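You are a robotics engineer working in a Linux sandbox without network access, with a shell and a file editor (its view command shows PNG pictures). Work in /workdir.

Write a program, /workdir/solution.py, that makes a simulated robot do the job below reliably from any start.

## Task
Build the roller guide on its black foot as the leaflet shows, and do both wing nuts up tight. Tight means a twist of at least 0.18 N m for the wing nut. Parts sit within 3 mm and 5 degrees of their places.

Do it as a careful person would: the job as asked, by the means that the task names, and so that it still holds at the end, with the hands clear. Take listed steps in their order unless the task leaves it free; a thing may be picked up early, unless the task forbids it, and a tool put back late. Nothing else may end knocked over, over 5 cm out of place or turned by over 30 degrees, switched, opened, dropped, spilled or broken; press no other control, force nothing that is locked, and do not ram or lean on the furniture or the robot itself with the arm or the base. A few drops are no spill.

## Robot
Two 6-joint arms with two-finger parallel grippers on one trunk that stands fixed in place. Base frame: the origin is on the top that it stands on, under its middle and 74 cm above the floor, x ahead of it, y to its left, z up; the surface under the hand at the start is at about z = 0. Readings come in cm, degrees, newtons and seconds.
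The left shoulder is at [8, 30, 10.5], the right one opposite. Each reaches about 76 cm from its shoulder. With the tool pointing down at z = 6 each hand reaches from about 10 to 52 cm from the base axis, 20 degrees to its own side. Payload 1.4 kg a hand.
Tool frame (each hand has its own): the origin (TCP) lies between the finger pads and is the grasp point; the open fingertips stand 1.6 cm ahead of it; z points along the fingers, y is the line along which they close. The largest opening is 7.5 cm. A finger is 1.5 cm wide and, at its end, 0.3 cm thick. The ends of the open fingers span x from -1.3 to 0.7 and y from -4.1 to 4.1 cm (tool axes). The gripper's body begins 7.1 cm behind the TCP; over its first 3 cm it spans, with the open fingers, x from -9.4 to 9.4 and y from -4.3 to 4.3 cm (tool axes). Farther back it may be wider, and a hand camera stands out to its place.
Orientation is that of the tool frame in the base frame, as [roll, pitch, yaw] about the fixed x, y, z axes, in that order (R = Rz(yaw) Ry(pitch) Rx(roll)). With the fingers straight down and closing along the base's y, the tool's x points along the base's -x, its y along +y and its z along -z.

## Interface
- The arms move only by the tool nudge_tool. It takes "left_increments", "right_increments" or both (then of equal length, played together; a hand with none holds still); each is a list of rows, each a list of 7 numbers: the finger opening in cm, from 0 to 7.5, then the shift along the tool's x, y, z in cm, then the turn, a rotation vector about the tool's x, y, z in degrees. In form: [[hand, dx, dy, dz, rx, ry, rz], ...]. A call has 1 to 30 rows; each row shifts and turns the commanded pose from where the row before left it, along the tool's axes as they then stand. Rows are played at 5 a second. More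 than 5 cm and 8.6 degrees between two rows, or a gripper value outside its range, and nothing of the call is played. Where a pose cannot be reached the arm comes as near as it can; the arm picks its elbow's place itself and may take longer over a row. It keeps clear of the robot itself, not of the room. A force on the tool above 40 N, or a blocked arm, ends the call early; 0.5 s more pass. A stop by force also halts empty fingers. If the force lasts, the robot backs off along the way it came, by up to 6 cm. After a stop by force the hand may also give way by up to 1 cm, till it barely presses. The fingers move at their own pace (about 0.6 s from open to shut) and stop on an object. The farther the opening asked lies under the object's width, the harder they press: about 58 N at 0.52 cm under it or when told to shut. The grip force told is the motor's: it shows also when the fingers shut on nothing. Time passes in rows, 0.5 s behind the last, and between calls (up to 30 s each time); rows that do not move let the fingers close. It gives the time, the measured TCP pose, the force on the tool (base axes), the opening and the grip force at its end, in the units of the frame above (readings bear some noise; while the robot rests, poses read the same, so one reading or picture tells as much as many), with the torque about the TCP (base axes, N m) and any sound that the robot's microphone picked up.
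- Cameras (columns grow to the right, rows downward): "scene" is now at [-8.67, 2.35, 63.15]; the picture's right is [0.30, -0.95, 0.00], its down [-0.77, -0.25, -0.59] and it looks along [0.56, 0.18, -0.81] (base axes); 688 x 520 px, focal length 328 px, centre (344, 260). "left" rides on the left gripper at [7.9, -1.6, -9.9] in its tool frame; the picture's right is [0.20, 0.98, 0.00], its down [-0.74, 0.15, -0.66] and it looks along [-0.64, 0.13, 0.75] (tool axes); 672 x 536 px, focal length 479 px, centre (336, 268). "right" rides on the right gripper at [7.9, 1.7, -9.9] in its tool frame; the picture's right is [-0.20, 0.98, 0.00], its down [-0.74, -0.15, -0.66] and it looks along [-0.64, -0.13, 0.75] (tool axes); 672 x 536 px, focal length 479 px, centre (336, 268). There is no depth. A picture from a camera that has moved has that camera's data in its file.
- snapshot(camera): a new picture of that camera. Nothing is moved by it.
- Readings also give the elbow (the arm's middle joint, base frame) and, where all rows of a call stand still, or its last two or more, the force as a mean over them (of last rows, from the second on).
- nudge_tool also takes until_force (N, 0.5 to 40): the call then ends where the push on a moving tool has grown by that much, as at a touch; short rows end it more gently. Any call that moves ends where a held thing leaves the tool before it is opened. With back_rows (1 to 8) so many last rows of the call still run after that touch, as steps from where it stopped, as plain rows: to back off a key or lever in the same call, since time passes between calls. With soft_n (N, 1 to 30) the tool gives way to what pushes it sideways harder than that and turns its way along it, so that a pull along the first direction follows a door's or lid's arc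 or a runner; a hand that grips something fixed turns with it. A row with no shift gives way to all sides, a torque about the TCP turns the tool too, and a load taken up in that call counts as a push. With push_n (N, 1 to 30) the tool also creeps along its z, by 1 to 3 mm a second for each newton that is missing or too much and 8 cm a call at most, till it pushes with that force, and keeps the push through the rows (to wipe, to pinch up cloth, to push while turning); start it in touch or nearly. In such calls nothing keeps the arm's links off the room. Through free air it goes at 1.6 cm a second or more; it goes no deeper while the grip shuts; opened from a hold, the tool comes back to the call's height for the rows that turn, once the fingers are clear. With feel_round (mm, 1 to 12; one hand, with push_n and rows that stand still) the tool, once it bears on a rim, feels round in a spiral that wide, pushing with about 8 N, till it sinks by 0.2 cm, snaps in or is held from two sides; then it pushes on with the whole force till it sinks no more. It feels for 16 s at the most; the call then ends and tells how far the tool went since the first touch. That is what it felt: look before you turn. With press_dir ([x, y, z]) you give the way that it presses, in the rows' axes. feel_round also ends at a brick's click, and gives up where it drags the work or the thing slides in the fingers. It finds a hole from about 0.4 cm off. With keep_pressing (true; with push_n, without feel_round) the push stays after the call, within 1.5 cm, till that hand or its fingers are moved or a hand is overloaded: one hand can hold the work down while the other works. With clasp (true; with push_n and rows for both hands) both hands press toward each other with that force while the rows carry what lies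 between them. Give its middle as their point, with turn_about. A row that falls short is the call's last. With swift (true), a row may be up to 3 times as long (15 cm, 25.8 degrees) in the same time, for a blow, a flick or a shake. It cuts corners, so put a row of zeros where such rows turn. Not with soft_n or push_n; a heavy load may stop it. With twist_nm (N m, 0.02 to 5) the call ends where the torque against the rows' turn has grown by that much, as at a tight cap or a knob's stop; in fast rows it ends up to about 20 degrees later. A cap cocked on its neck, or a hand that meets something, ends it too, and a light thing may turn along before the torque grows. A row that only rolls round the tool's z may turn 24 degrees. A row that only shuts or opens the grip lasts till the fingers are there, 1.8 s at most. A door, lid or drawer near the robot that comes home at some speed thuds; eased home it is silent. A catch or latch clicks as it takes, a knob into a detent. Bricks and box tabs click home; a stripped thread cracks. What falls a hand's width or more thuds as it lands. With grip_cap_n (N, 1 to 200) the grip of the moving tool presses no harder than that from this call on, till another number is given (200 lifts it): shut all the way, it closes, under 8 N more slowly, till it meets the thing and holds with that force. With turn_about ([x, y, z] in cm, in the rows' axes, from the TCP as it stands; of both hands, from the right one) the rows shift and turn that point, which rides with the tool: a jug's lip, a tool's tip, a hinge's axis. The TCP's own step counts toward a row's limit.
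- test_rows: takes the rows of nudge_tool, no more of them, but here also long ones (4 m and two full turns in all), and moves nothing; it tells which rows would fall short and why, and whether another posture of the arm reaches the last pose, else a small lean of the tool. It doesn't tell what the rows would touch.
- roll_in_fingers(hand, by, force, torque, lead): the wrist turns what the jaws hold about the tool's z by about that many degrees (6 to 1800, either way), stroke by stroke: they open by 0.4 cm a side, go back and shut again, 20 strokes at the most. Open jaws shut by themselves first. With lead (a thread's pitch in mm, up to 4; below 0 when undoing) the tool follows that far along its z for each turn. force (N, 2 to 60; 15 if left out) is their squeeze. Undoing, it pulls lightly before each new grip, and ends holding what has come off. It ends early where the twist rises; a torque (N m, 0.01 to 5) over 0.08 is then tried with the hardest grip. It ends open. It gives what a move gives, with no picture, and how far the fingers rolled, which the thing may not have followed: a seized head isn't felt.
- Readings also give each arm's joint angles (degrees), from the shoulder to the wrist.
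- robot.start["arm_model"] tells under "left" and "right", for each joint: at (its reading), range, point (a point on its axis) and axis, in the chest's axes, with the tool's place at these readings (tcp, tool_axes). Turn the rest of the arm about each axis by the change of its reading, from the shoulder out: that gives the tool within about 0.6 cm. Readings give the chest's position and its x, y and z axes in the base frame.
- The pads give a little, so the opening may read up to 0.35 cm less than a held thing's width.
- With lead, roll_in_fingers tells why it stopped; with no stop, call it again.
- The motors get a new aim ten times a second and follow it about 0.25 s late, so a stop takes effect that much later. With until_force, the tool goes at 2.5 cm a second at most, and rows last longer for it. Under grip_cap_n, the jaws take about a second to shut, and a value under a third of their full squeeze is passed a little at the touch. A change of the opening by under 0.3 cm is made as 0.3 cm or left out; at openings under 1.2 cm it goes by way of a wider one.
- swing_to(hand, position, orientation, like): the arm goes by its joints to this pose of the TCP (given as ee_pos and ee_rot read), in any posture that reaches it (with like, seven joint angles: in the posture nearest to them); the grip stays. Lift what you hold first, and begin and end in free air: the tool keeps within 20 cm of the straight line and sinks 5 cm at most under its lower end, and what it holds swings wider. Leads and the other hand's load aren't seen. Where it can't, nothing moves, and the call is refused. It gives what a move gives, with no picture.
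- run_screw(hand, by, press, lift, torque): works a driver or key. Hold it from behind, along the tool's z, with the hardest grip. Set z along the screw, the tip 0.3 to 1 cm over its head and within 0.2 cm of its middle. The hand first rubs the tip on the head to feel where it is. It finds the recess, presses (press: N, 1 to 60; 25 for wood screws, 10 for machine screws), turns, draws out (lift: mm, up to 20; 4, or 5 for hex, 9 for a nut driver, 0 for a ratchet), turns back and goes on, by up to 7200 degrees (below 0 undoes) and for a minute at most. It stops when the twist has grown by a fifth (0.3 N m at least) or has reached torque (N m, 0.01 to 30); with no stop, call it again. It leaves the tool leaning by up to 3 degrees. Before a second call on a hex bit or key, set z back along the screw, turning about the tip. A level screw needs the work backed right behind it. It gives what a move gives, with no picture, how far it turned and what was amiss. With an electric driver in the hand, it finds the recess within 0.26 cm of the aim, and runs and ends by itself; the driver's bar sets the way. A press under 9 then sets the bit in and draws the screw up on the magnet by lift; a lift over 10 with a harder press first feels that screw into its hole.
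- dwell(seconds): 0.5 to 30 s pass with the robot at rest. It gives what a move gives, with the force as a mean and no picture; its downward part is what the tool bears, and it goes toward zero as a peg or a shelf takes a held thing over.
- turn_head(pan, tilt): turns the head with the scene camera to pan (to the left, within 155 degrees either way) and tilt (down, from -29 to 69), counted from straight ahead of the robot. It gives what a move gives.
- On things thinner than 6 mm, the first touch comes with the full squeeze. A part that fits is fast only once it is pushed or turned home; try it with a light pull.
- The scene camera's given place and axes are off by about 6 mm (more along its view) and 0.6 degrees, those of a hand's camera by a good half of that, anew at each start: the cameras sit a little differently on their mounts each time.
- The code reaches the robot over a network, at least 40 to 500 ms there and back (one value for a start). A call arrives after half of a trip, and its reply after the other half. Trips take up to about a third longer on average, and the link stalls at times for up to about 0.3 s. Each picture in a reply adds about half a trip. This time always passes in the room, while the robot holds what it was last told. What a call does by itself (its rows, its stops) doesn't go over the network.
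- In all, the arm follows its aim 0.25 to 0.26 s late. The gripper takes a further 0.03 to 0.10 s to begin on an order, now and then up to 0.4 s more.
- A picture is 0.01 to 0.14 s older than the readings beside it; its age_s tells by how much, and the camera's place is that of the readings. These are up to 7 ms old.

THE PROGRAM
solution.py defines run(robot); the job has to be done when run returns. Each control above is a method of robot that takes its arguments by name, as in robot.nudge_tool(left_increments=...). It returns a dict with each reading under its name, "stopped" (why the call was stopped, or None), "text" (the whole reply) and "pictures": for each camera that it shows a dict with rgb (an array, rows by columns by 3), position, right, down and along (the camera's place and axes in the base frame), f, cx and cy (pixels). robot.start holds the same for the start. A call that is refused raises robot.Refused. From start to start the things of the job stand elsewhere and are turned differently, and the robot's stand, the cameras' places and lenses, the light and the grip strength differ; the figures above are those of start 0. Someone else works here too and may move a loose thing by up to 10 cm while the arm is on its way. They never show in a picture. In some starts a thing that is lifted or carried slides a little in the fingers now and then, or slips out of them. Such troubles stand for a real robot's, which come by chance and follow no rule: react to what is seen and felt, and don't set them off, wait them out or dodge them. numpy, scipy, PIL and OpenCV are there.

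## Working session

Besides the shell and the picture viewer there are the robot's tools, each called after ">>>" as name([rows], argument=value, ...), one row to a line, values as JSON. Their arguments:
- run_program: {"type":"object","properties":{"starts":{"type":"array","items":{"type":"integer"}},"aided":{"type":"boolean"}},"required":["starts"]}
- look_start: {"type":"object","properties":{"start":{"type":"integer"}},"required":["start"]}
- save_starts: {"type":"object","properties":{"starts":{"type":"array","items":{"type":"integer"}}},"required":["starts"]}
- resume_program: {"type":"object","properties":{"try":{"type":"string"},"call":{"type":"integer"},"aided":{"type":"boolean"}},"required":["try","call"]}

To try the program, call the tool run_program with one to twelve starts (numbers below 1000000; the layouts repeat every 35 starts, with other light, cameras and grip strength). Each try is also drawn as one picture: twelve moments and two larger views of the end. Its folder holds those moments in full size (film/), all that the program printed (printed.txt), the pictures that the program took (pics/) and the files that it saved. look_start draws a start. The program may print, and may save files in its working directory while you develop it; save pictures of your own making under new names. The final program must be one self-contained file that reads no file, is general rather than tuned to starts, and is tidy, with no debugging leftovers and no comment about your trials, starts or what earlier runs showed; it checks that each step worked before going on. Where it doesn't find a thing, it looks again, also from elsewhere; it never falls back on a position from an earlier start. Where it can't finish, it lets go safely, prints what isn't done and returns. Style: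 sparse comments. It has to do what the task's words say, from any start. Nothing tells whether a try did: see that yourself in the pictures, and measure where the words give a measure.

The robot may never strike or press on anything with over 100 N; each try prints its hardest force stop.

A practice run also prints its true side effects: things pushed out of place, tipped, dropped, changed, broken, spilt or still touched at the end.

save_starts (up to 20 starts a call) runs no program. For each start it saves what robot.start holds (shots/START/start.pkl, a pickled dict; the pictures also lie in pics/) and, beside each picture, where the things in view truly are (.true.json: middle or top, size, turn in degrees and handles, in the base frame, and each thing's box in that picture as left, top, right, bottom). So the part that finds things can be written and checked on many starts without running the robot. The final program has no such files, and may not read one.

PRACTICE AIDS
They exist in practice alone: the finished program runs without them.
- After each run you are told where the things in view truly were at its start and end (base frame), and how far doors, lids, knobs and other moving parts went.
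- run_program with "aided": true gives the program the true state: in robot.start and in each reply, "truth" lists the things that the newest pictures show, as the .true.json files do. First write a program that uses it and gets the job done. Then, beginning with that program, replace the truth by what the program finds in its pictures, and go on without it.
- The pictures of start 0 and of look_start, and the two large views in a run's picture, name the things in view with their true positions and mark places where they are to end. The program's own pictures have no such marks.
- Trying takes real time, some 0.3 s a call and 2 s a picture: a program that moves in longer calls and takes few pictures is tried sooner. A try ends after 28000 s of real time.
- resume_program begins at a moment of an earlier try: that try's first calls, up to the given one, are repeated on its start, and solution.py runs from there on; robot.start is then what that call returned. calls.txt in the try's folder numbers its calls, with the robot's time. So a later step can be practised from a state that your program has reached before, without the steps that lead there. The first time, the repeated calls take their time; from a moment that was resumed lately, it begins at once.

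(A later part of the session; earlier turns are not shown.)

```bash
cd /workdir; wc -l dev/src/*.py dev/*.py
```

```text
   121 dev/src/a_base.py
   156 dev/src/b_shapes.py
   319 dev/src/c_belief.py
   103 dev/src/d_arm.py
   121 dev/src/e_motion.py
    77 dev/src/f_view.py
    99 dev/src/g_space.py
   206 dev/src/h_spot.py
   142 dev/src/i_plan.py
   275 dev/src/j_bench.py
   511 dev/src/k_job.py
  2130 dev/all.py
    73 dev/cal1.py
    26 dev/cal2.py
    36 dev/cal3.py
    13 dev/cal4.py
    37 dev/cal5.py
    23 dev/col.py
    17 dev/debug.py
    70 dev/dry.py
     5 dev/ed.py
    24 dev/exp2.py
    34 dev/exp3.py
    40 dev/exp4.py
    11 dev/explib.py
    63 dev/harness.py
    35 dev/kin.py
    69 dev/lab.py
    44 dev/lib.py
    12 dev/lst.py
    14 dev/mont.py
    29 dev/replay.py
     1 dev/res.py
    19 dev/t1.py
    32 dev/t10.py
    14 dev/t11.py
    11 dev/t12.py
    27 dev/t13.py
    14 dev/t14.py
    31 dev/t15.py
    26 dev/t16.py
     5 dev/t17.py
    35 dev/t18.py
     6 dev/t19.py
    26 dev/t2.py
     9 dev/t20.py
     6 dev/t21.py
    19 dev/t22.py
    12 dev/t23.py
    17 dev/t24.py
    22 dev/t25.py
    42 dev/t26.py
    14 dev/t27.py
    11 dev/t28.py
    18 dev/t29.py
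    28 dev/t3.py
    12 dev/t30.py
    18 dev/t31.py
    25 dev/t32.py
    45 dev/t33.py
    35 dev/t34.py
    17 dev/t35.py
    42 dev/t36.py
    15 dev/t37.py
    22 dev/t4.py
    24 dev/t5.py
    16 dev/t6.py
    63 dev/t7.py
     7 dev/t8.py
     7 dev/t9.py
    39 dev/vis0.py
    81 dev/x1.py
    21 dev/x2.py
    18 dev/x3.py
    23 dev/x4.py
    21 dev/x5.py
    19 dev/x5b.py
    19 dev/x5c.py
    10 dev/x6.py
    11 dev/x7.py
  5990 total
```

```bash
cd /workdir/dev/src; cat a_base.py b_shapes.py c_belief.py
```

```text
"""Builds the roller guide on its foot and tightens both wing nuts.

Lengths are in cm and angles in radians. Poses are 4 x 4 matrices in the base frame. One Kalman
filter holds the arms' kinematic errors, the hand cameras' mounts and the pose of every thing; it
is fed by fitting the things' outlines to the hand cameras' pictures.
"""
import itertools
from collections import namedtuple

import cv2
import numpy as np
from scipy.spatial import ConvexHull, KDTree
from scipy.spatial.transform import Rotation

DEG = np.pi / 180
X, Y, Z = np.eye(3)


class Setback(Exception):
    """A step did not work and may be tried again."""


class Lost(Setback):
    """A thing is not where it was thought to be."""


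# ---------------------------------------------------------------- poses

def turn(vector):
    vector = np.asarray(vector, float)
    return Rotation.from_rotvec(vector.reshape(-1, 3)).as_matrix().reshape(vector.shape + (3,))


def turn_vector(R):
    return Rotation.from_matrix(R.reshape(-1, 3, 3)).as_rotvec().reshape(R.shape[:-1])


def frame(place=(0, 0, 0), R=np.eye(3)):
    place = np.asarray(place, float)
    T = np.zeros(np.broadcast_shapes(place.shape[:-1], R.shape[:-2]) + (4, 4))
    T[..., :3, :3], T[..., :3, 3], T[..., 3, 3] = R, place, 1
    return T


def hinge(axis, angle):
    """Pose that turns about coordinate axis 0, 1 or 2."""
    i, j = (axis + 1) % 3, (axis + 2) % 3
    T = np.zeros(np.shape(angle) + (4, 4)) + np.eye(4)
    T[..., i, i] = T[..., j, j] = np.cos(angle)
    T[..., j, i], T[..., i, j] = np.sin(angle), -np.sin(angle)
    return T


def inverse(T):
    R = np.swapaxes(T[..., :3, :3], -1, -2)
    return frame(-(R @ T[..., :3, 3:])[..., 0], R)


def small(d):
    """Pose of a six-vector: shift, then rotation vector."""
    return frame(d[..., :3], turn(d[..., 3:]))


def gap(A, B):
    """The six-vector d with A = B @ small(d)."""
    D = inverse(B) @ A
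    return np.concatenate([D[..., :3, 3], turn_vector(D[..., :3, :3])], -1)


def apply(T, points):
    return points @ np.swapaxes(T[..., :3, :3], -1, -2) + T[..., None, :3, 3]


def standing(x, y, z=0.0, yaw=0.0):
    return frame((x, y, z)) @ hinge(2, yaw)


def raised(T, height):
    return frame(np.multiply.outer(height, Z)) @ T


def heading(T):
    return np.arctan2(T[..., 1, 0], T[..., 0, 0])


def tool_yaw(T):
    """The yaw of a tool with level jaws, as pointing takes it."""
    return np.arctan2(-T[..., 0, 1], T[..., 1, 1])


def tool_pitch(T):
    """How far the fingers of a tool with level jaws are swung from straight down."""
    return np.arctan2(-T[..., 2, 0], -T[..., 2, 2])


def nearest_twin(T, like):
    """Of a pose and the one turned by half a turn, the one more like another."""
    return T if T[:3, 0] @ like[:3, 0] > 0 else T @ hinge(2, np.pi)


def lean(T):
    return np.arccos(np.clip(T[..., 2, 2], -1, 1))


def pointing(yaw, pitch):
    """Tool orientation with level jaws, the fingers swung from straight down toward yaw."""
    return hinge(2, yaw) @ hinge(1, np.pi - np.asarray(pitch))


def wrap(angle, period=2 * np.pi):
    return (angle + period / 2) % period - period / 2


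def norm(v):
    return np.linalg.norm(v, axis=-1)


def unit(v):
    return v / np.maximum(norm(v), 1e-9)[..., None]


# ---------------------------------------------------------------- shapes

class Solid:
    """A convex solid."""

    def __init__(self, *corners):
        self.corners = np.vstack(corners).astype(float)
        self.hull = ConvexHull(self.corners)
        self.planes = np.unique(self.hull.equations.round(5), axis=0)

    def distance(self, points):
        return (points @ self.planes[:, :3].T + self.planes[:, 3]).max(-1)

    def hides(self, points, eye, grow=-0.04):
        """Whether the solid lies between the eye and each point."""
        at_eye = self.planes[:, :3] @ eye + self.planes[:, 3] - grow
        rate = (points - eye) @ self.planes[:, :3].T
        crossing = -at_eye / np.where(np.abs(rate) < 1e-9, 1e-9, rate)
        enter = np.where(rate < 0, crossing, 0).max(1)
        return enter < np.where(rate >= 0, crossing, 1).min(1).clip(max=1)

    def edges(self):
        """Each edge as its two ends and the normals of its two faces."""
        hull = self.hull
        for face, others in enumerate(hull.neighbors):
            for k, other in enumerate(others):
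                normals = hull.equations[[face, other], :3]
                if other > face and normals[0] @ normals[1] < 0.9999:
                    yield (*self.corners[np.delete(hull.simplices[face], k)], *normals)

    def skin(self, spacing):
        """Points spread over the surface."""
        points = []
        for a, b, c in self.corners[self.hull.simplices]:
            n = int(max(norm(b - a), norm(c - a), norm(c - b)) / spacing * 1.5) + 1
            u, v = np.array([(i, j) for i in range(n + 1) for j in range(n + 1 - i)]).T / n
            points.append(a + np.outer(u, b - a) + np.outer(v, c - a))
        points = np.vstack(points)
        return points[np.unique((points / spacing).round(), axis=0, return_index=True)[1]]


def circle(radius, z, x=0.0, y=0.0, sides=32):
    a = np.arange(sides) * 2 * np.pi / sides
    return np.c_[x + radius * np.cos(a), y + radius * np.sin(a), np.full(sides, z)]


def rod(radius, low, high, x=0.0, y=0.0, chamfer=0.0, sides=32):
    rings = [(radius, low + chamfer), (radius, high - chamfer)]
    if chamfer:
        rings += [(radius - chamfer, low), (radius - chamfer, high)]
    return Solid(*(circle(r, z, x, y, sides) for r, z in rings))


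def slab(length, width, low, high, corner=0.3):
    ring = circle(corner, 0, sides=16) @ turn(np.pi / 16 * Z) / np.cos(np.pi / 16)
    ring += np.sign(ring) * (length / 2 - corner, width / 2 - corner, 0)
    return Solid(ring + low * Z, ring + high * Z)


def box(xs, ys, zs):
    return Solid(list(itertools.product(xs, ys, zs)))


class Shape:
    """Convex solids plus rims, each as (circle, 1, -1 or 0 as it faces up, down or outward)."""

    def __init__(self, solids, rims=(), step=0.25, spacing=0.4):
        self.solids = solids
        self.corners = np.vstack([s.corners for s in solids])
        self.middle = (self.corners.min(0) + self.corners.max(0)) / 2
        self.radius = norm(self.corners - self.middle).max()
        self.skin = np.vstack([s.skin(spacing) for s in solids])
        pieces = [(*edge, 0) for s in solids for edge in s.edges()]
        for ring, side in rims:
            for a, b in zip(ring, np.roll(ring, -1, 0)):
                out = unit(np.cross(b - a, Z))
                pieces.append((a, b, side * Z, out, 1) if side else (a, b, out, np.sign(a[2] - self.middle[2]) * Z, 1))
        rows = []
        for a, b, n, m, rim in pieces:
            count = int(norm(b - a) / step) + 1
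            rows += [np.r_[a + (b - a) * (i + 0.5) / count, (b - a) / count, n, m, rim]
                     for i in range(count)]
        rows = np.array(rows)
        self.points, self.spans, self.left, self.right = np.split(rows[:, :12], 4, 1)
        self.rim = rows[:, 12] > 0
        self.sharp = ((self.left * self.right).sum(1) < 0.5) & ~self.rim

    def outline(self, eye):
        """The edges seen from an eye: points, spans, outward directions, how plain, and which are borders."""
        sight = unit(eye - self.points)
        left, right = (sight * self.left).sum(1), (sight * self.right).sum(1)
        border = (left * right < 0) & ~self.rim
        shown = border | (self.sharp & (left > 0) & (right > 0)) | (self.rim & (left > 0.2))
        for solid in self.solids:
            shown[shown] = ~solid.hides(self.points[shown], eye)
        outward = np.where(self.rim[:, None], -self.right, self.left + self.right)
        plain = np.where(border | self.rim, 1.0, 0.4)
        return self.points[shown], self.spans[shown], outward[shown], plain[shown], border[shown]


def tube(radius, height, chamfer, bands=()):
    return Shape([rod(radius, 0, height, chamfer=chamfer, sides=40)], [(circle(radius, z), 0) for z in bands])


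def wing(side):
    profile = [(0.45, 0.1), (0.45, 0.85), (1.2, 1.65), (1.45, 1.7), (1.6, 1.45), (1.25, 0.65)]
    return Solid([(side * x, y, z) for x, z in profile for y in (-0.14, 0.14)])


def leaflet(depth):
    """The leaflet's corners, from the middle of its lower edge, and their copies that far behind."""
    return [(x + back, y, z) for x, z in ((0, 0), (15.3, 26.4)) for y in (-21.4, 21.4) for back in (0, depth)]


def finger(side, opening):
    """A finger's solids, from sections: z, the back and front x, the inner y and the outer ones."""
    sections = [(1.45, -0.48, 0.57, 0.01, 0.25, 0.28), (0.55, -1.38, 0.57, 0.01, 0.05, 0.45),
                (-1.25, -2.95, 0.58, 0.09, 0.1, 0.76), (-4.68, -5.83, 0.59, 0.3, 1.2, 2.19),
                (-5.6, -8.8, 0.6, 0.3, 2.7, 2.6), (-7.1, -8.8, 0.6, 0.3, 2.7, 2.6)]
    rings = [[(x, side * (opening / 2 + y), z) for x, y in
              ((back, inner), (front, inner), (back, outer_back), (front, outer_front))]
             for z, back, front, inner, outer_back, outer_front in sections]
    return [Solid(a, b) for a, b in zip(rings, rings[1:])]


OPEN = 7.5
FOOT_TOP, STUD_TOP = 1.6, 6.7
SOCKETS, STUDS = (-3.6, 0.0, 3.6), (-6.3, 6.3)
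STAND_HOLES, BOARD_PEGS, TRAY_PEGS = (-4.5, 0.0, 4.5), (-5.0, 0.0, 5.0), (-2.5, 2.5)

SHAPES = {
    "foot": Shape(
        [slab(18, 8, 0, FOOT_TOP, 0.5)]
        + [rod(0.3, FOOT_TOP - 0.2, STUD_TOP, x, chamfer=0.1, sides=20) for x in STUDS],
        [(circle(r, FOOT_TOP, x, sides=24), 1) for x in SOCKETS for r in (0.44, 0.75)]
        + [(circle(0.35, FOOT_TOP, x, y, 12), 1) for x in (-7.9, 7.9) for y in (-2.9, 2.9)], 0.4),
    "axle": tube(0.4, 5.4, 0.1),
    "washer": tube(1.192, 0.3, 0.05),
    "bush": tube(0.7, 2.8, 0.08),
    "roller": tube(1.6, 2.6, 0.075, (0.3, 2.3)),
    "spacer": tube(0.65, 3.2, 0.04),
    "rail": Shape(
        [slab(14.8, 3.8, 0, 0.3), slab(14.4, 3.0, 0.1, 1.2, 0.6)],
        [(circle(0.45, 1.2, x, sides=20), 1) for x in SOCKETS]
        + [(circle(0.35, 1.2, x, sides=20), 1) for x in STUDS], 0.4),
    "nut": Shape([Solid(circle(0.7, 0), circle(0.55, 0.9)), wing(1), wing(-1)],
                 [(circle(0.3, 0.9, sides=20), 1)], 0.15, 0.3),
    "stand": Shape([slab(14, 4.4, 0, 2.2, 0.4)], step=0.5, spacing=0.7),
    "board": Shape([slab(15, 12, 0, 0.8)] + [rod(0.75, 0.6, 1.7, x, -3, sides=16) for x in BOARD_PEGS]
                   + [rod(0.28, 0.6, 1.8, x, 3, sides=12) for x in BOARD_PEGS], step=0.5, spacing=0.7),
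    "tray": Shape([slab(10, 4.4, 0, 0.8)] + [rod(0.22, 0.6, 1.8, x, sides=12) for x in TRAY_PEGS],
                  step=0.5, spacing=0.7),
    "leaflet": Shape([Solid(leaflet(0.2))], step=1.0, spacing=1.2),
    "jaws": Shape(finger(-1, OPEN)[:3] + finger(1, OPEN)[:3], step=0.1),
}
FINGERS = {side: finger(side, 0) for side in (-1, 1)}
# ---------------------------------------------------------------- estimation

class Belief:
    """Mean and covariance of all that is estimated."""

    def __init__(self):
        self.mean, self.cov, self.spare = np.zeros(0), np.zeros((0, 0)), []

    def add(self, sigmas):
        n = len(self.mean)
        self.mean = np.pad(self.mean, (0, len(sigmas)))
        self.cov = np.pad(self.cov, (0, len(sigmas)))
        part = slice(n, len(self.mean))
        self.loosen(part, sigmas)
        return part

    def loosen(self, part, sigmas):
        self.cov[part, part] += np.diag(np.square(sigmas))

    def fade(self, part, kept, sigmas):
        """Keep a share of a part and make up the rest with fresh noise."""
        kept = np.ones(len(sigmas)) * kept
        self.mean[part] *= kept
        self.cov[part] *= kept[:, None]
        self.cov[:, part] *= kept
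        self.loosen(part, np.sqrt(1 - kept ** 2) * sigmas)

    def linearised(self, pose_of):
        """A pose that depends on the state, and its derivative."""
        n = len(self.mean)
        poses = pose_of(self.mean + np.vstack([np.zeros(n), 1e-5 * np.eye(n)]))
        return poses[0], gap(poses[1:], poses[0]).T / 1e-5

    def spread(self, pose_of):
        pose, H = self.linearised(pose_of)
        return pose, H @ self.cov @ H.T

    def update(self, pose_of, fit):
        prior = self.mean
        for _ in range(3):
            pose, H = self.linearised(pose_of)
            PH = self.cov @ H.T
            gain = PH @ np.linalg.inv(np.eye(6) + fit.information @ H @ PH)
            miss = H @ (self.mean - prior) - gap(pose, fit.pose)
            self.mean = prior + gain @ (fit.pull + fit.information @ miss)
        self.cov = self.cov - gain @ fit.information @ PH.T
        self.cov = (self.cov + self.cov.T) / 2

    def redefine(self, part, pose_of):
        """Let a part stand for the error of another pose; gives that pose."""
        pose, H = self.linearised(pose_of)
        G = np.eye(len(self.mean))
        G[part] = H
        self.cov = G @ self.cov @ G.T
        self.mean[part] = 0
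        return pose


class Body:
    """A thing with its pose in the frame of its holder: the table (None), an arm or another thing."""

    def __init__(self, belief, kind, pose, sigmas, holder=None, trust=0.0):
        self.belief, self.kind, self.trust = belief, kind, trust
        self.failures, self.turned, self.tight = 0, 0.0, False
        self.width = self.seat = None
        self.part = belief.spare.pop() if belief.spare else belief.add(np.zeros(6))
        self.reset(pose, sigmas, holder)

    @property
    def shape(self):
        return SHAPES[self.kind]

    def local(self, state=None):
        state = self.belief.mean if state is None else state
        return self.origin @ small(state[..., self.part])

    def pose(self, state=None):
        return self.holder.pose(state) @ self.local(state) if self.holder else self.local(state)

    def middle(self):
        return apply(self.pose(), self.shape.middle[None])[0]

    def hand_to(self, holder):
        self.origin = self.belief.redefine(self.part, lambda state: inverse(holder.pose(state)) @ self.pose(state)
                                           if holder else self.pose(state))
        self.holder = holder

    def reframe(self, change):
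        """Describe the same thing in another frame in which it looks alike."""
        self.origin = self.belief.redefine(self.part, lambda state: self.local(state) @ change)

    def reset(self, pose, sigmas, holder=None):
        self.origin, self.holder = pose, holder
        self.belief.fade(self.part, 0, np.zeros(6))
        self.loosen(sigmas)

    def own_axes(self, sigmas):
        """Uncertainties along and about the base's axes, told in the thing's own."""
        return np.sqrt(np.reshape(sigmas, (2, 3)) ** 2 @ self.pose()[:3, :3] ** 2).ravel()

    def loosen(self, sigmas):
        self.belief.loosen(self.part, self.own_axes(sigmas))


def slack(across, up=0.01, tilt=0.1, yaw=0.0):
    """Uncertainty of a standing thing, with the angles in degrees."""
    return np.array([across, across, up, tilt * DEG, tilt * DEG, yaw * DEG])


# ---------------------------------------------------------------- pictures

SEARCH_TOLERANCES = (7.0, 3.5, 1.8)


def sample(image, pixels):
    flat = np.asarray(pixels, np.float32).reshape(len(pixels), -1, 2)
    values = cv2.remap(image, flat, None, cv2.INTER_LINEAR, borderMode=cv2.BORDER_REPLICATE)
    return values.reshape(pixels.shape[:-1] + image.shape[2:])


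class Picture:
    def __init__(self, data):
        axes = np.array([data["right"], data["down"], data["along"]]).T
        self.pose = frame(data["position"], turn(turn_vector(axes)))
        self.focal, self.centre = data["f"], np.array([data["cx"], data["cy"]]) - 0.5
        self.rgb = np.asarray(data["rgb"], np.float32)[..., :3]
        self.size = np.array(self.rgb.shape[1::-1])
        smooth = cv2.GaussianBlur(self.rgb, (0, 0), 0.8)
        self.slopes = [cv2.Sobel(smooth, -1, dx, 1 - dx, ksize=1, scale=0.5) for dx in (1, 0)]
        level = cv2.GaussianBlur(smooth.mean(2), (0, 0), 3)
        self.faint = 1.0 + 0.008 * level
        log = np.log(smooth + 6)
        self.colour = np.dstack([log[..., 0] - log[..., 1], log[..., 2] - log[..., 1], log[..., 1]])
        self.wood = self.wood_colour()
        self.edge_maps, self.tints = {}, {}

    def wood_colour(self):
        """Log colour (red and blue over green, and green) of the table in this light."""
        pixels = np.mgrid[:self.size[0]:4, :self.size[1]:4].reshape(2, -1).T
        colours = self.colour[pixels[:, 1], pixels[:, 0]]
        red, blue, light = colours.T
        woody = (red - blue > 0.1) & (red < 0.22) & (blue > -0.3) & (light > 4.3)
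        near = norm(self.on_plane(pixels, 0) - (25, 0, 0)) < 40
        for chosen in (woody & near, woody):
            if chosen.sum() > 300:
                return np.median(colours[chosen], 0)
        return np.array([0.08, -0.15, 5.1])

    def tint(self, name):
        """How well each pixel has a colour, from 0 to 1."""
        if name in self.tints:
            return self.tints[name]
        red, blue, light = np.moveaxis(self.colour - self.wood, -1, 0)
        margins = {"orange": lambda: np.minimum(red - 0.19, -blue - 0.05),
                   "gold": lambda: np.minimum(-blue - 0.13, 0.27 - red),
                   "blue": lambda: blue - red - 0.5,
                   "black": lambda: np.minimum(0.5 - blue + red, np.minimum(-light - 0.3, blue) / 2),
                   "grey": lambda: np.minimum(0.55 - blue + red, np.minimum(0.16 - red, blue + 0.18))}
        return self.tints.setdefault(name, np.clip(0.5 + 10 * margins[name](), 0, 1).astype(np.float32))

    def edge_map(self, tolerance):
        """Nearness to an edge, for eight directions of its normal."""
        if tolerance not in self.edge_maps:
            gx, gy = self.slopes
            xx, yy, xy = (gx * gx).sum(2), (gy * gy).sum(2), (gx * gy).sum(2)
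            strength = np.sqrt(np.hypot(xx - yy, 2 * xy)) / self.faint
            angle = np.arctan2(2 * xy, xx - yy) / 2
            u, v = np.meshgrid(*map(np.arange, self.size))
            here, step = np.dstack([u, v]), np.dstack([np.cos(angle), np.sin(angle)])
            crest = (strength > 1.2) & (strength >= np.maximum(sample(strength, here + step),
                                                               sample(strength, here - step)))
            maps = []
            for k in range(8):
                edges = crest & (np.abs(wrap(angle - k * np.pi / 8, np.pi)) < 0.3)
                maps.append(cv2.distanceTransform((~edges).astype(np.uint8), cv2.DIST_L2, 3))
            for t in SEARCH_TOLERANCES:
                near = np.exp(-np.square(np.minimum(maps, 50) / t))
                self.edge_maps[t] = near - 0.5 * near.mean(0)
        return self.edge_maps[tolerance]

    def on_plane(self, pixels, height):
        """Where rays meet a level plane, going by the camera's given pose."""
        rays = self.rays(pixels) @ self.pose[:3, :3].T
        return self.pose[:3, 3] + rays * (height - self.pose[2, 3]) / np.minimum(rays[..., 2:], -0.01)

    def project(self, points):
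        """Pixels of points in the camera's frame."""
        return self.centre + self.focal * points[..., :2] / np.maximum(points[..., 2:], 0.5)

    def rays(self, pixels):
        flat = (np.asarray(pixels) - self.centre) / self.focal
        return np.concatenate([flat, np.ones_like(flat[..., :1])], -1)

    def inside(self, pixels, margin=3):
        return np.all((pixels > margin) & (pixels < self.size - 1 - margin), -1)

    def contrast(self, pixels, normals):
        """Strength of an edge across each normal, 1 being just noticeable."""
        gx, gy = (sample(slope, pixels) for slope in self.slopes)
        nx, ny = normals[..., :1], normals[..., 1:]
        across, along = norm(gx * nx + gy * ny), norm(gy * nx - gx * ny)
        return np.maximum(across - 0.8 * along, 0) / sample(self.faint, pixels)

    def find_edges(self, outline, reach, tint=None):
        """Distance along each normal to the likeliest edge, and its strength. At a border the tint should end."""
        steps, normals = np.arange(-reach - 1, reach + 1.01, 0.5), outline.normals[:, None]
        lines = outline.pixels[:, None] + normals * steps[:, None]
        strength = sum(self.contrast(lines + k * normals[..., ::-1] * (1, -1), normals) for k in (-1, 0, 1)) / 3
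        a, b, c = strength[:, :-2], strength[:, 1:-1], strength[:, 2:]
        merit = np.sqrt(b) * np.exp(-(steps[1:-1] / reach) ** 2) * (b > a) * (b >= c)
        if tint is not None:
            drop = sample(tint, lines - 2 * normals) - sample(tint, lines + 2 * normals)
            merit *= 1 + 4 * outline.border[:, None] * drop[:, 1:-1].clip(0)
        best = np.arange(len(lines)), merit.argmax(1)
        a, b, c = a[best], b[best], c[best]
        distance = steps[1:-1][best[1]] + 0.25 * (a - c) / np.minimum(a - 2 * b + c, -1e-6)
        return distance.clip(-reach - 1, reach + 1), b * (merit[best] > 0)


class Outline:
    """What the camera can see of a shape at a pose in the camera's frame."""

    def __init__(self, picture, shape, pose, screens):
        self.picture = picture
        points, spans, outward, plain, border = shape.outline(inverse(pose)[:3, 3])
        seen = apply(pose, points)
        pixels = picture.project(seen)
        along = picture.project(apply(pose, points + 0.01 * spans)) - pixels
        weights = 100 * norm(along) * plain
        shown = picture.inside(pixels) & (seen[:, 2] > 2)
        for solid, to_solid in screens:
            shown[shown] = ~solid.hides(apply(to_solid, seen[shown]), to_solid[:3, 3], 0.03)
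        self.share = weights[shown].sum() / max(weights.sum(), 1e-9)
        normals = unit(along)[:, ::-1] * (1, -1)
        out = picture.project(apply(pose, points + 0.01 * outward)) - pixels
        normals *= np.where((normals * out).sum(1) < 0, -1, 1)[:, None]
        self.points, self.spans, self.pixels = points[shown], spans[shown], pixels[shown]
        self.normals, self.weights, self.border = normals[shown], weights[shown], border[shown]
        self.length = self.weights.sum()

    def offsets(self, poses):
        moved = self.picture.project(apply(poses, self.points)) - self.pixels
        return (moved * self.normals).sum(-1)

    def agreement(self):
        distance, strength = self.picture.find_edges(self, 2.0)
        hit = np.exp(-(distance / 1.6) ** 2) * np.clip(strength - 0.3, 0, 1)
        return hit @ self.weights / self.length


def search(picture, shape, expected, cov, tint, rng, count=4000):
    """The likeliest poses, with their merits, among those that a covariance allows."""
    outline = Outline(picture, shape, expected, [])
    if outline.length < 30:
        return []
    chosen = np.searchsorted(np.cumsum(outline.weights), (np.arange(64) + 0.5) / 64 * outline.length)
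    points, spans = outline.points[chosen], outline.spans[chosen]
    inner = shape.skin[rng.integers(len(shape.skin), size=16)]
    values, vectors = np.linalg.eigh(cov)
    root = vectors * np.sqrt(values.clip(0))
    J = outline.offsets(expected @ small(1e-3 * root.T)).T[chosen] / 1e-3
    _, motions, basis = np.linalg.svd(J / 8, full_matrices=False)
    root = root @ basis.T
    tries = 1.4 * rng.standard_normal((count, 6)) * (motions > 1)
    for tolerance in SEARCH_TOLERANCES:
        poses = expected @ small(tries @ root.T)
        pixels = picture.project(apply(poses, points))
        along = picture.project(apply(poses, points + spans)) - pixels
        bins = np.round(np.arctan2(along[..., 0], -along[..., 1]) / np.pi * 8).astype(int) % 8
        u, v = np.moveaxis(pixels.round().clip(0, picture.size - 1).astype(int), -1, 0)
        edges = np.where(picture.inside(pixels), picture.edge_map(tolerance)[bins, v, u], 0.2).mean(1)
        colour = sample(tint, picture.project(apply(poses, inner))).mean(1)
        merits = edges * (0.3 + np.minimum(colour, 0.7)) - 0.004 * (tries ** 2).sum(1)
        order = np.argsort(-merits)
        best = []
        while len(order) and len(best) < 16:
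            best.append(order[0])
            order = order[norm((tries[order] - tries[order[0]]) * motions) > tolerance]
        jitter = np.minimum(0.6 * tolerance / (motions + 1e-6), 0.7) * (motions > 0.5)
        tries = np.repeat(tries[best], count // 64, 0)
        tries += jitter * rng.standard_normal(tries.shape)
    return [(merits[i], poses[i]) for i in best[:3]]


class Fit:
    """A shape's pose in the camera's frame, drawn from a guess toward the picture's edges."""

    def __init__(self, picture, shape, expected, cov, screens, guess=None, tint=None, reaches=(5, 3, 2)):
        shift = np.zeros(6) if guess is None else gap(guess, expected)
        self.pose, self.score, self.length, self.share, self.surprise = expected, 0.0, 0.0, 0.0, 0.0
        steps = small(1e-4 * np.eye(6))
        for reach in reaches:
            pose = expected @ small(shift)
            outline = Outline(picture, shape, pose, screens)
            if outline.length < 30:
                return
            distance, strength = picture.find_edges(outline, reach, tint)
            trust = outline.weights * np.clip(strength / 2 - 0.25, 0, 1)
            trust *= min(1 / 6, 120 / outline.length) / max(0.7, reach / 4) ** 2
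            # A seventh unknown lets the whole outline swell, as blur and glare make it do.
            J = np.c_[outline.offsets(pose @ steps).T / 1e-4, np.ones(len(trust))]
            wanted = distance + J[:, :6] @ shift
            wide = np.diag(np.full(7, 0.3 ** 2))
            wide[:6, :6] = cov
            answer = np.r_[shift, 0]
            for scale in (reach / 1.5, reach / 2.5, reach / 3.5):
                weights = trust / (1 + ((wanted - J @ answer) / scale) ** 2)
                info = J.T @ (J * weights[:, None])
                answer = wide @ np.linalg.solve(np.eye(7) + info @ wide, J.T @ (weights * wanted))
            shift = answer[:6]
        self.pose = expected @ small(shift)
        self.information = info[:6, :6] - np.outer(info[6, :6], info[6, :6]) / (info[6, 6] + 0.3 ** -2)
        self.pull = J[:, :6].T @ (weights * (wanted - J @ answer))
        self.surprise = np.sqrt(max(shift @ self.pull, 0))
        outline = Outline(picture, shape, self.pose, screens)
        self.length, self.share = outline.length, outline.share
        self.score = outline.agreement() if outline.length >= 30 else 0.0
```

```bash
cd /workdir/dev/src; cat d_arm.py e_motion.py f_view.py
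```

```text
# ---------------------------------------------------------------- arms

JOINT_AXES = (2, 1, 1, 1, 0, 2)
FRICTION_LAG = np.array([0.3, 0.62, 0.65, 0.62, 0.58, 0.42]) * DEG
BACKLASH = np.array([0.07, 0.04, 0.04, 0.06, 0.06, 0.08]) * DEG
STIFFNESS = np.array([8000, 8000, 8000, 1000, 1000, 1000])  # N cm for each radian
MOUNT_ERROR = np.array([0.25, 0.25, 0.4, 0.35 * DEG, 0.35 * DEG, 0.35 * DEG])


def link_errors():
    sigmas = np.tile([0.03, 0.03, 0.03, 0.1 * DEG, 0.1 * DEG, 0.1 * DEG], (6, 1))
    sigmas[0] = 1.0, 1.0, 0.7, 0.4 * DEG, 0.4 * DEG, 0
    sigmas[range(6), np.add(JOINT_AXES, 3)] = np.array([1.0, 1.0, 1.5, 3.0, 1.5, 4.0]) * DEG
    return sigmas.ravel()


class Kinematics:
    """One arm, its joints counted from the upright stretched posture, and its estimated errors."""

    def __init__(self, start, name, belief):
        self.name, self.belief = name, belief
        model = start["arm_model"][name]
        used = [i for i, axis in enumerate(model["axis"]) if any(axis)]
        chest = np.array(start["chest position"])
        points, axes = np.array(model["point"])[used] + chest, np.array(model["axis"])[used]
        tool = frame(model["tcp"] + chest, turn(turn_vector(np.array(model["tool_axes"]).T)))
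        points[4] = points[5] = points[4] + axes[4] * ((points[5] - points[4]) @ axes[4])
        self.base = points[0]
        shoulder = points[1] - points[0]
        lengths = norm(np.diff(points, axis=0))[1:]
        self.links = np.array([self.base, (norm(shoulder[:2]), 0, shoulder[2]), *np.outer(lengths, Z),
                               -apply(inverse(tool), points[4:5])[0]])
        now = self.joints(tool)
        signs = np.sign([T[:3, k] @ axis for T, k, axis in zip(self.chain(now), JOINT_AXES, axes)])
        ends = (np.array(model["range"])[used].T - np.array(model["at"])[used]) * DEG * signs + now
        self.low, self.high = ends.min(0), ends.max(0)
        self.low[4], self.high[4] = -78 * DEG, 78 * DEG
        self.errors = belief.add(link_errors())
        self.sag = belief.add(np.array([0.3, 0.4, 0.3, 0.3]) * DEG)
        self.lash = belief.add(BACKLASH)
        self.mount = belief.add(MOUNT_ERROR)
        self.nominal_mount = inverse(self.read_pose(start)) @ Picture(start["pictures"][name]).pose

    def read_pose(self, reply):
        turned = Rotation.from_euler("xyz", reply[self.name + "_ee_rot"], degrees=True)
        return frame(reply[self.name + "_ee_pos"], turned.as_matrix())

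    def chain(self, q, errors=None):
        """Poses of the six joints and of the tool."""
        poses, T = [], np.eye(4)
        for i, axis in enumerate(JOINT_AXES):
            T = T @ frame(self.links[i])
            if errors is not None:
                T = T @ errors[..., i, :, :]
            T = T @ hinge(axis, q[..., i])
            poses.append(T)
        return poses + [T @ frame(self.links[6])]

    def nominal(self, q):
        return self.chain(q)[-1]

    def true(self, q, state=None):
        state = self.belief.mean if state is None else state
        upper, fore, wrist = np.moveaxis(np.cumsum(q[..., 1:4], -1), -1, 0)
        loads = np.stack([np.sin(upper) + np.sin(fore), np.sin(fore) + 0.3 * np.sin(wrist),
                          np.sin(wrist) * np.cos(q[..., 4]), np.cos(wrist) * np.sin(q[..., 4])], -1)
        bent = np.pad(state[..., self.sag] * loads, [(0, 0)] * (max(q.ndim, state.ndim) - 1) + [(1, 1)])
        errors = small(state[..., self.errors].reshape(state.shape[:-1] + (6, 6)))
        return self.chain(q + bent + state[..., self.lash], errors)[-1]

    def camera_mount(self, state=None):
        state = self.belief.mean if state is None else state
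        return self.nominal_mount @ small(state[..., self.mount])

    def joints(self, T):
        """Joint angles for a nominal tool pose; the elbow is straight where it is out of reach."""
        R = T[..., :3, :3]
        wrist = T[..., :3, 3] - R @ self.links[6] - self.base
        azimuth = np.arctan2(wrist[..., 1], wrist[..., 0])
        M = hinge(2, -azimuth)[..., :3, :3] @ R
        slope = np.arctan2(M[..., 0, 2], M[..., 2, 2]) % (2 * np.pi)
        a, b, c = self.links[2:5, 2]
        out = norm(wrist[..., :2]) - self.links[1, 0] - c * np.sin(slope)
        up = wrist[..., 2] - self.links[1, 2] - c * np.cos(slope)
        elbow = np.arccos(np.clip((out ** 2 + up ** 2 - a * a - b * b) / (2 * a * b), -1, 1))
        shoulder = np.arctan2(out, up) - np.arctan2(b * np.sin(elbow), a + b * np.cos(elbow))
        return np.stack([azimuth, shoulder, elbow, slope - shoulder - elbow,
                         np.arcsin(np.clip(-M[..., 1, 2], -1, 1)),
                         np.arctan2(M[..., 1, 0], M[..., 1, 1])], -1)

    def reach(self, T, rounds=3):
        """Joint readings at which the tool truly has this pose."""
        q = self.joints(T)
        for _ in range(rounds):
            q = self.joints(T @ inverse(self.true(q)) @ self.nominal(q))
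        return q

    def room(self, q):
        """Angle left to the nearest end of a joint's range, a stretched elbow counting as one."""
        low = np.maximum(self.low, np.where(np.arange(6) == 2, 10 * DEG, -np.inf))
        return np.minimum(q - low, self.high - q).min(-1)


class Arm(Kinematics):
    """Moves one arm, keeping track of its measured joints (q) and its commanded ones (aim)."""

    def __init__(self, robot, name, belief):
        super().__init__(robot.start, name, belief)
        self.robot, self.grip = robot, OPEN
        self.load = self.aim = self.commanded = None
        self.q = self.joints(self.read_pose(robot.start))
        self.note(robot.start)

    def note(self, reply):
        before, self.q = self.q, self.joints(self.read_pose(reply))
        self.belief.fade(self.lash, np.exp(-np.abs(self.q - before) / (3 * DEG)), BACKLASH)
        self.opening = reply[self.name + "_width"]
        self.force = np.array(reply.get(self.name + "_mean force", reply[self.name + "_contact_force"]))
        self.torque = np.array(reply[self.name + "_wrist_torque"])
        self.angles = reply[self.name + "_joint angles"]
        self.stopped = reply["stopped"] or next((key for key in reply if "out of reach" in key), None)

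    def pose(self, state=None):
        return self.true(self.q, state)

    def swing(self, q):
        T = self.nominal(q)
        turned = Rotation.from_matrix(T[:3, :3]).as_euler("xyz", degrees=True)
        self.note(self.robot.swing_to(hand=self.name, position=T[:3, 3].tolist(),
                                      orientation=turned.tolist(), like=list(self.angles)))
        self.aim, self.commanded = None if self.stopped else q, T

    def relax(self):
        """Command the present posture, so that the arm pushes on nothing."""
        if self.aim is None:
            self.swing(self.q)
        else:
            self.play([self.q])

    def play(self, aims, grip=None, **options):
        """Play a row for each aim, and more where a step is too long. False if it was stopped."""
        if self.aim is None:
            self.swing(self.q)
            self.aim = self.joints(self.commanded)
        self.grip = self.grip if grip is None else grip
        steps = [self.aim]
        for aim in aims:
            step = gap(self.nominal(aim), self.nominal(steps[-1]))
            count = int(max(norm(step[:3]) / 4.6, norm(step[3:]) / (8.2 * DEG))) + 1
            steps += list(np.linspace(steps[-1], aim, count + 1)[1:])
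        rows, units = [], np.repeat([1, DEG], 3)
        for pose in self.nominal(np.array(steps[1:])):
            # The robot takes two decimals; what is rounded off goes into the next row.
            rows.append(np.r_[self.grip, gap(pose, self.commanded) / units].round(2))
            self.commanded = self.commanded @ small(rows[-1][1:] * units)
        for chunk in np.array_split(rows, (len(rows) + 29) // 30):
            self.note(self.robot.nudge_tool(**{self.name + "_increments": chunk.tolist()}, **options))
            if self.stopped:
                self.aim = None
                return False
        self.aim = steps[-1]
        return True

    def set_grip(self, grip, **options):
        return self.play([self.q if self.aim is None else self.aim], grip, **options)

    def lead(self, path):
        """The aims that make the joints run along a path in spite of their friction."""
        earlier = np.vstack([self.q] * 3 + [path])[:len(path)]
        return path + FRICTION_LAG * np.tanh((path - earlier) / (0.2 * DEG))

    def paced(self, path, pace):
        """A path cut into rows of at most so many cm, easing in and out."""
        poses = self.nominal(np.vstack([self.q, path]))
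        steps = gap(poses[1:], poses[:-1])
        times = np.r_[0, np.cumsum(np.maximum(norm(steps[:, :3]) / pace, norm(steps[:, 3:]) / (7 * DEG)) + 1e-9)]
        speeds = np.ones(int(times[-1]) + 3)
        speeds[[0, -2, -1]] = 0.5, 0.6, 0.25
        marks = np.cumsum(speeds) / speeds.sum() * times[-1]
        return np.stack([np.interp(marks, times, joint) for joint in np.vstack([self.q, path]).T], 1)

    def follow(self, path, pace=3.5, **options):
        return self.play(self.lead(self.paced(path, pace)), **options)

    def line(self, *poses):
        """The joint path that takes the tool straight from pose to pose."""
        points = []
        for a, b in zip((self.pose(), *poses), poses):
            points.append(a @ small(np.outer(np.linspace(0, 1, 9)[1:], gap(b, a))))
        return self.reach(np.concatenate(points))

    def rates(self, points):
        """Where points of the tool are, and how they move with each joint."""
        places = apply(self.true(self.q + np.vstack([np.zeros(6), 1e-4 * np.eye(6)])), np.atleast_2d(points))
        return places[0], np.moveaxis(places[1:] - places[0], 0, -1) / 1e-4

    def aim_at(self, points, goals, tolerance):
        """Work the wrist till the shoulder alone would bring points of the tool down on their goals."""
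        used = slice(3, 5 if len(points) == 1 else 6)
        for attempt in range(8):
            places, rates = self.rates(points)
            both = np.concatenate([rates, (goals - places)[..., None]], -1)
            both = (both - both[:, :, 1:2] * both[:, 2:] / both[:, 2:, 1:2])[:, :2]
            rates, miss = both[..., :6], both[..., 6]
            if norm(miss).max() < tolerance * (1 + attempt / 8):
                break
            step = np.zeros(6)
            step[used] = np.linalg.lstsq(np.vstack(rates)[:, used], miss.ravel(), rcond=None)[0]
            step[np.abs(step) * np.linalg.norm(rates, axis=1).max(0) < 0.6 * tolerance] = 0
            run_up, lead = np.sign(step) * DEG, np.sign(step) * FRICTION_LAG
            there = self.q + step.clip(-4 * DEG, 4 * DEG)
            self.play([there - run_up - lead] * 2 + [there - share * run_up + lead for share in (0.6, 0.3, 0.1, 0)])
        return norm(miss).max(), attempt

    def sink(self, point, depth):
        """The path that lowers a point of the tool with the shoulder alone."""
        return self.q + np.outer((0.5, 1), np.eye(6)[1]) * -depth / self.rates(point)[1][0, 2, 1]

    def pushing(self, path, point, force):
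        """How far the aims must lie beyond a path for a point of the tool to press down with a force."""
        heights = apply(self.true(path[:, None] + np.vstack([np.zeros(6), 1e-4 * np.eye(6)])), point[None])[..., 0, 2]
        return -force * (heights[:, 1:] - heights[:, :1]) / 1e-4 / STIFFNESS


# ---------------------------------------------------------------- seeing

TINTS = {"foot": "black", "axle": "grey", "washer": "gold", "bush": "orange", "roller": "orange",
         "spacer": "grey", "rail": "grey", "nut": "grey", "stand": "blue", "board": "blue", "tray": "blue",
         "jaws": "black", "leaflet": "grey"}
PLATE = box((-9.6, 1.0), (-6.8, 6.8), (-9.3, -6.6))


class View(Picture):
    """A hand camera's picture, with the arm's posture."""

    def __init__(self, data, arm, opening):
        super().__init__(data)
        self.arm, self.opening = arm, opening
        self.q = arm.joints(self.pose @ inverse(arm.nominal_mount))

    def camera(self, state=None):
        return self.arm.true(self.q, state) @ self.arm.camera_mount(state)

    def relative(self, body):
        """The body's pose in the camera's frame, as a function of the state."""
        if body.holder is self.arm:
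            return lambda state: inverse(self.arm.camera_mount(state)) @ body.local(state)
        return lambda state: inverse(self.camera(state)) @ body.pose(state)

    def jaw(self, side, state=None):
        return inverse(self.arm.camera_mount(state)) @ frame(side * self.opening / 2 * Y)

    def gripper(self):
        """The gripper's solids, each with the camera's pose in its frame."""
        return [(PLATE, self.arm.camera_mount())] + [(solid, inverse(self.jaw(side)))
                                                     for side in FINGERS for solid in FINGERS[side]]

    def screens(self, body, bodies):
        """The solids that may hide a body."""
        if body.kind == "jaws":
            return []
        screens, state = self.gripper(), self.arm.belief.mean
        middle = apply(self.relative(body)(state), body.shape.middle[None])[0]
        to_camera = inverse(self.camera())
        for other in bodies:
            if other is not body:
                pose = self.relative(other)(state) if other.holder is self.arm else to_camera @ other.pose()
                centre = apply(pose, other.shape.middle[None])[0]
                nearest = middle * np.clip(centre @ middle / (middle @ middle), 0, 1)
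                if norm(centre - nearest) < body.shape.radius + other.shape.radius:
                    screens += [(solid, inverse(pose)) for solid in other.shape.solids]
        return screens

    def measure(self, body, bodies, drift=np.zeros(6)):
        """The best fit of a body around its expected pose, from which it may have drifted."""
        expected, cov = body.belief.spread(self.relative(body))
        cov = cov + np.diag(body.own_axes(drift) ** 2)
        screens = self.screens(body, bodies)
        outline = Outline(self, body.shape, expected, [])
        guesses = [expected]
        if outline.length > 30:
            J = outline.offsets(expected @ small(1e-4 * np.eye(6))).T / 1e-4
            if np.average(((J @ cov) * J).sum(1), weights=outline.weights) > 2.0 ** 2:
                guesses += self.candidates(body, expected, cov)
        fits = [Fit(self, body.shape, expected, cov, screens, guess, self.tint(TINTS[body.kind])) for guess in guesses]
        return max(fits, key=lambda fit: fit.score * min(1, fit.length / 150) - 0.004 * fit.surprise ** 2)

    def candidates(self, body, expected, cov):
        rng, tint = np.random.default_rng(0), self.tint(TINTS[body.kind])
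        yaws, count = [0.0], 4000
        if cov[5, 5] > (25 * DEG) ** 2:
            yaws, count = np.arange(-90, 90, 15) * DEG, 1500
            narrow = np.diag([1, 1, 1, 1, 1, 6 * DEG / np.sqrt(cov[5, 5])])
            cov = narrow @ cov @ narrow
        found = []
        for yaw in yaws:
            back = np.kron(np.eye(2), turn(-yaw * Z))
            found += search(self, body.shape, expected @ hinge(2, yaw), back @ cov @ back.T, tint, rng, count)
        return [pose for _, pose in sorted(found, key=lambda entry: -entry[0])[:4]]
```

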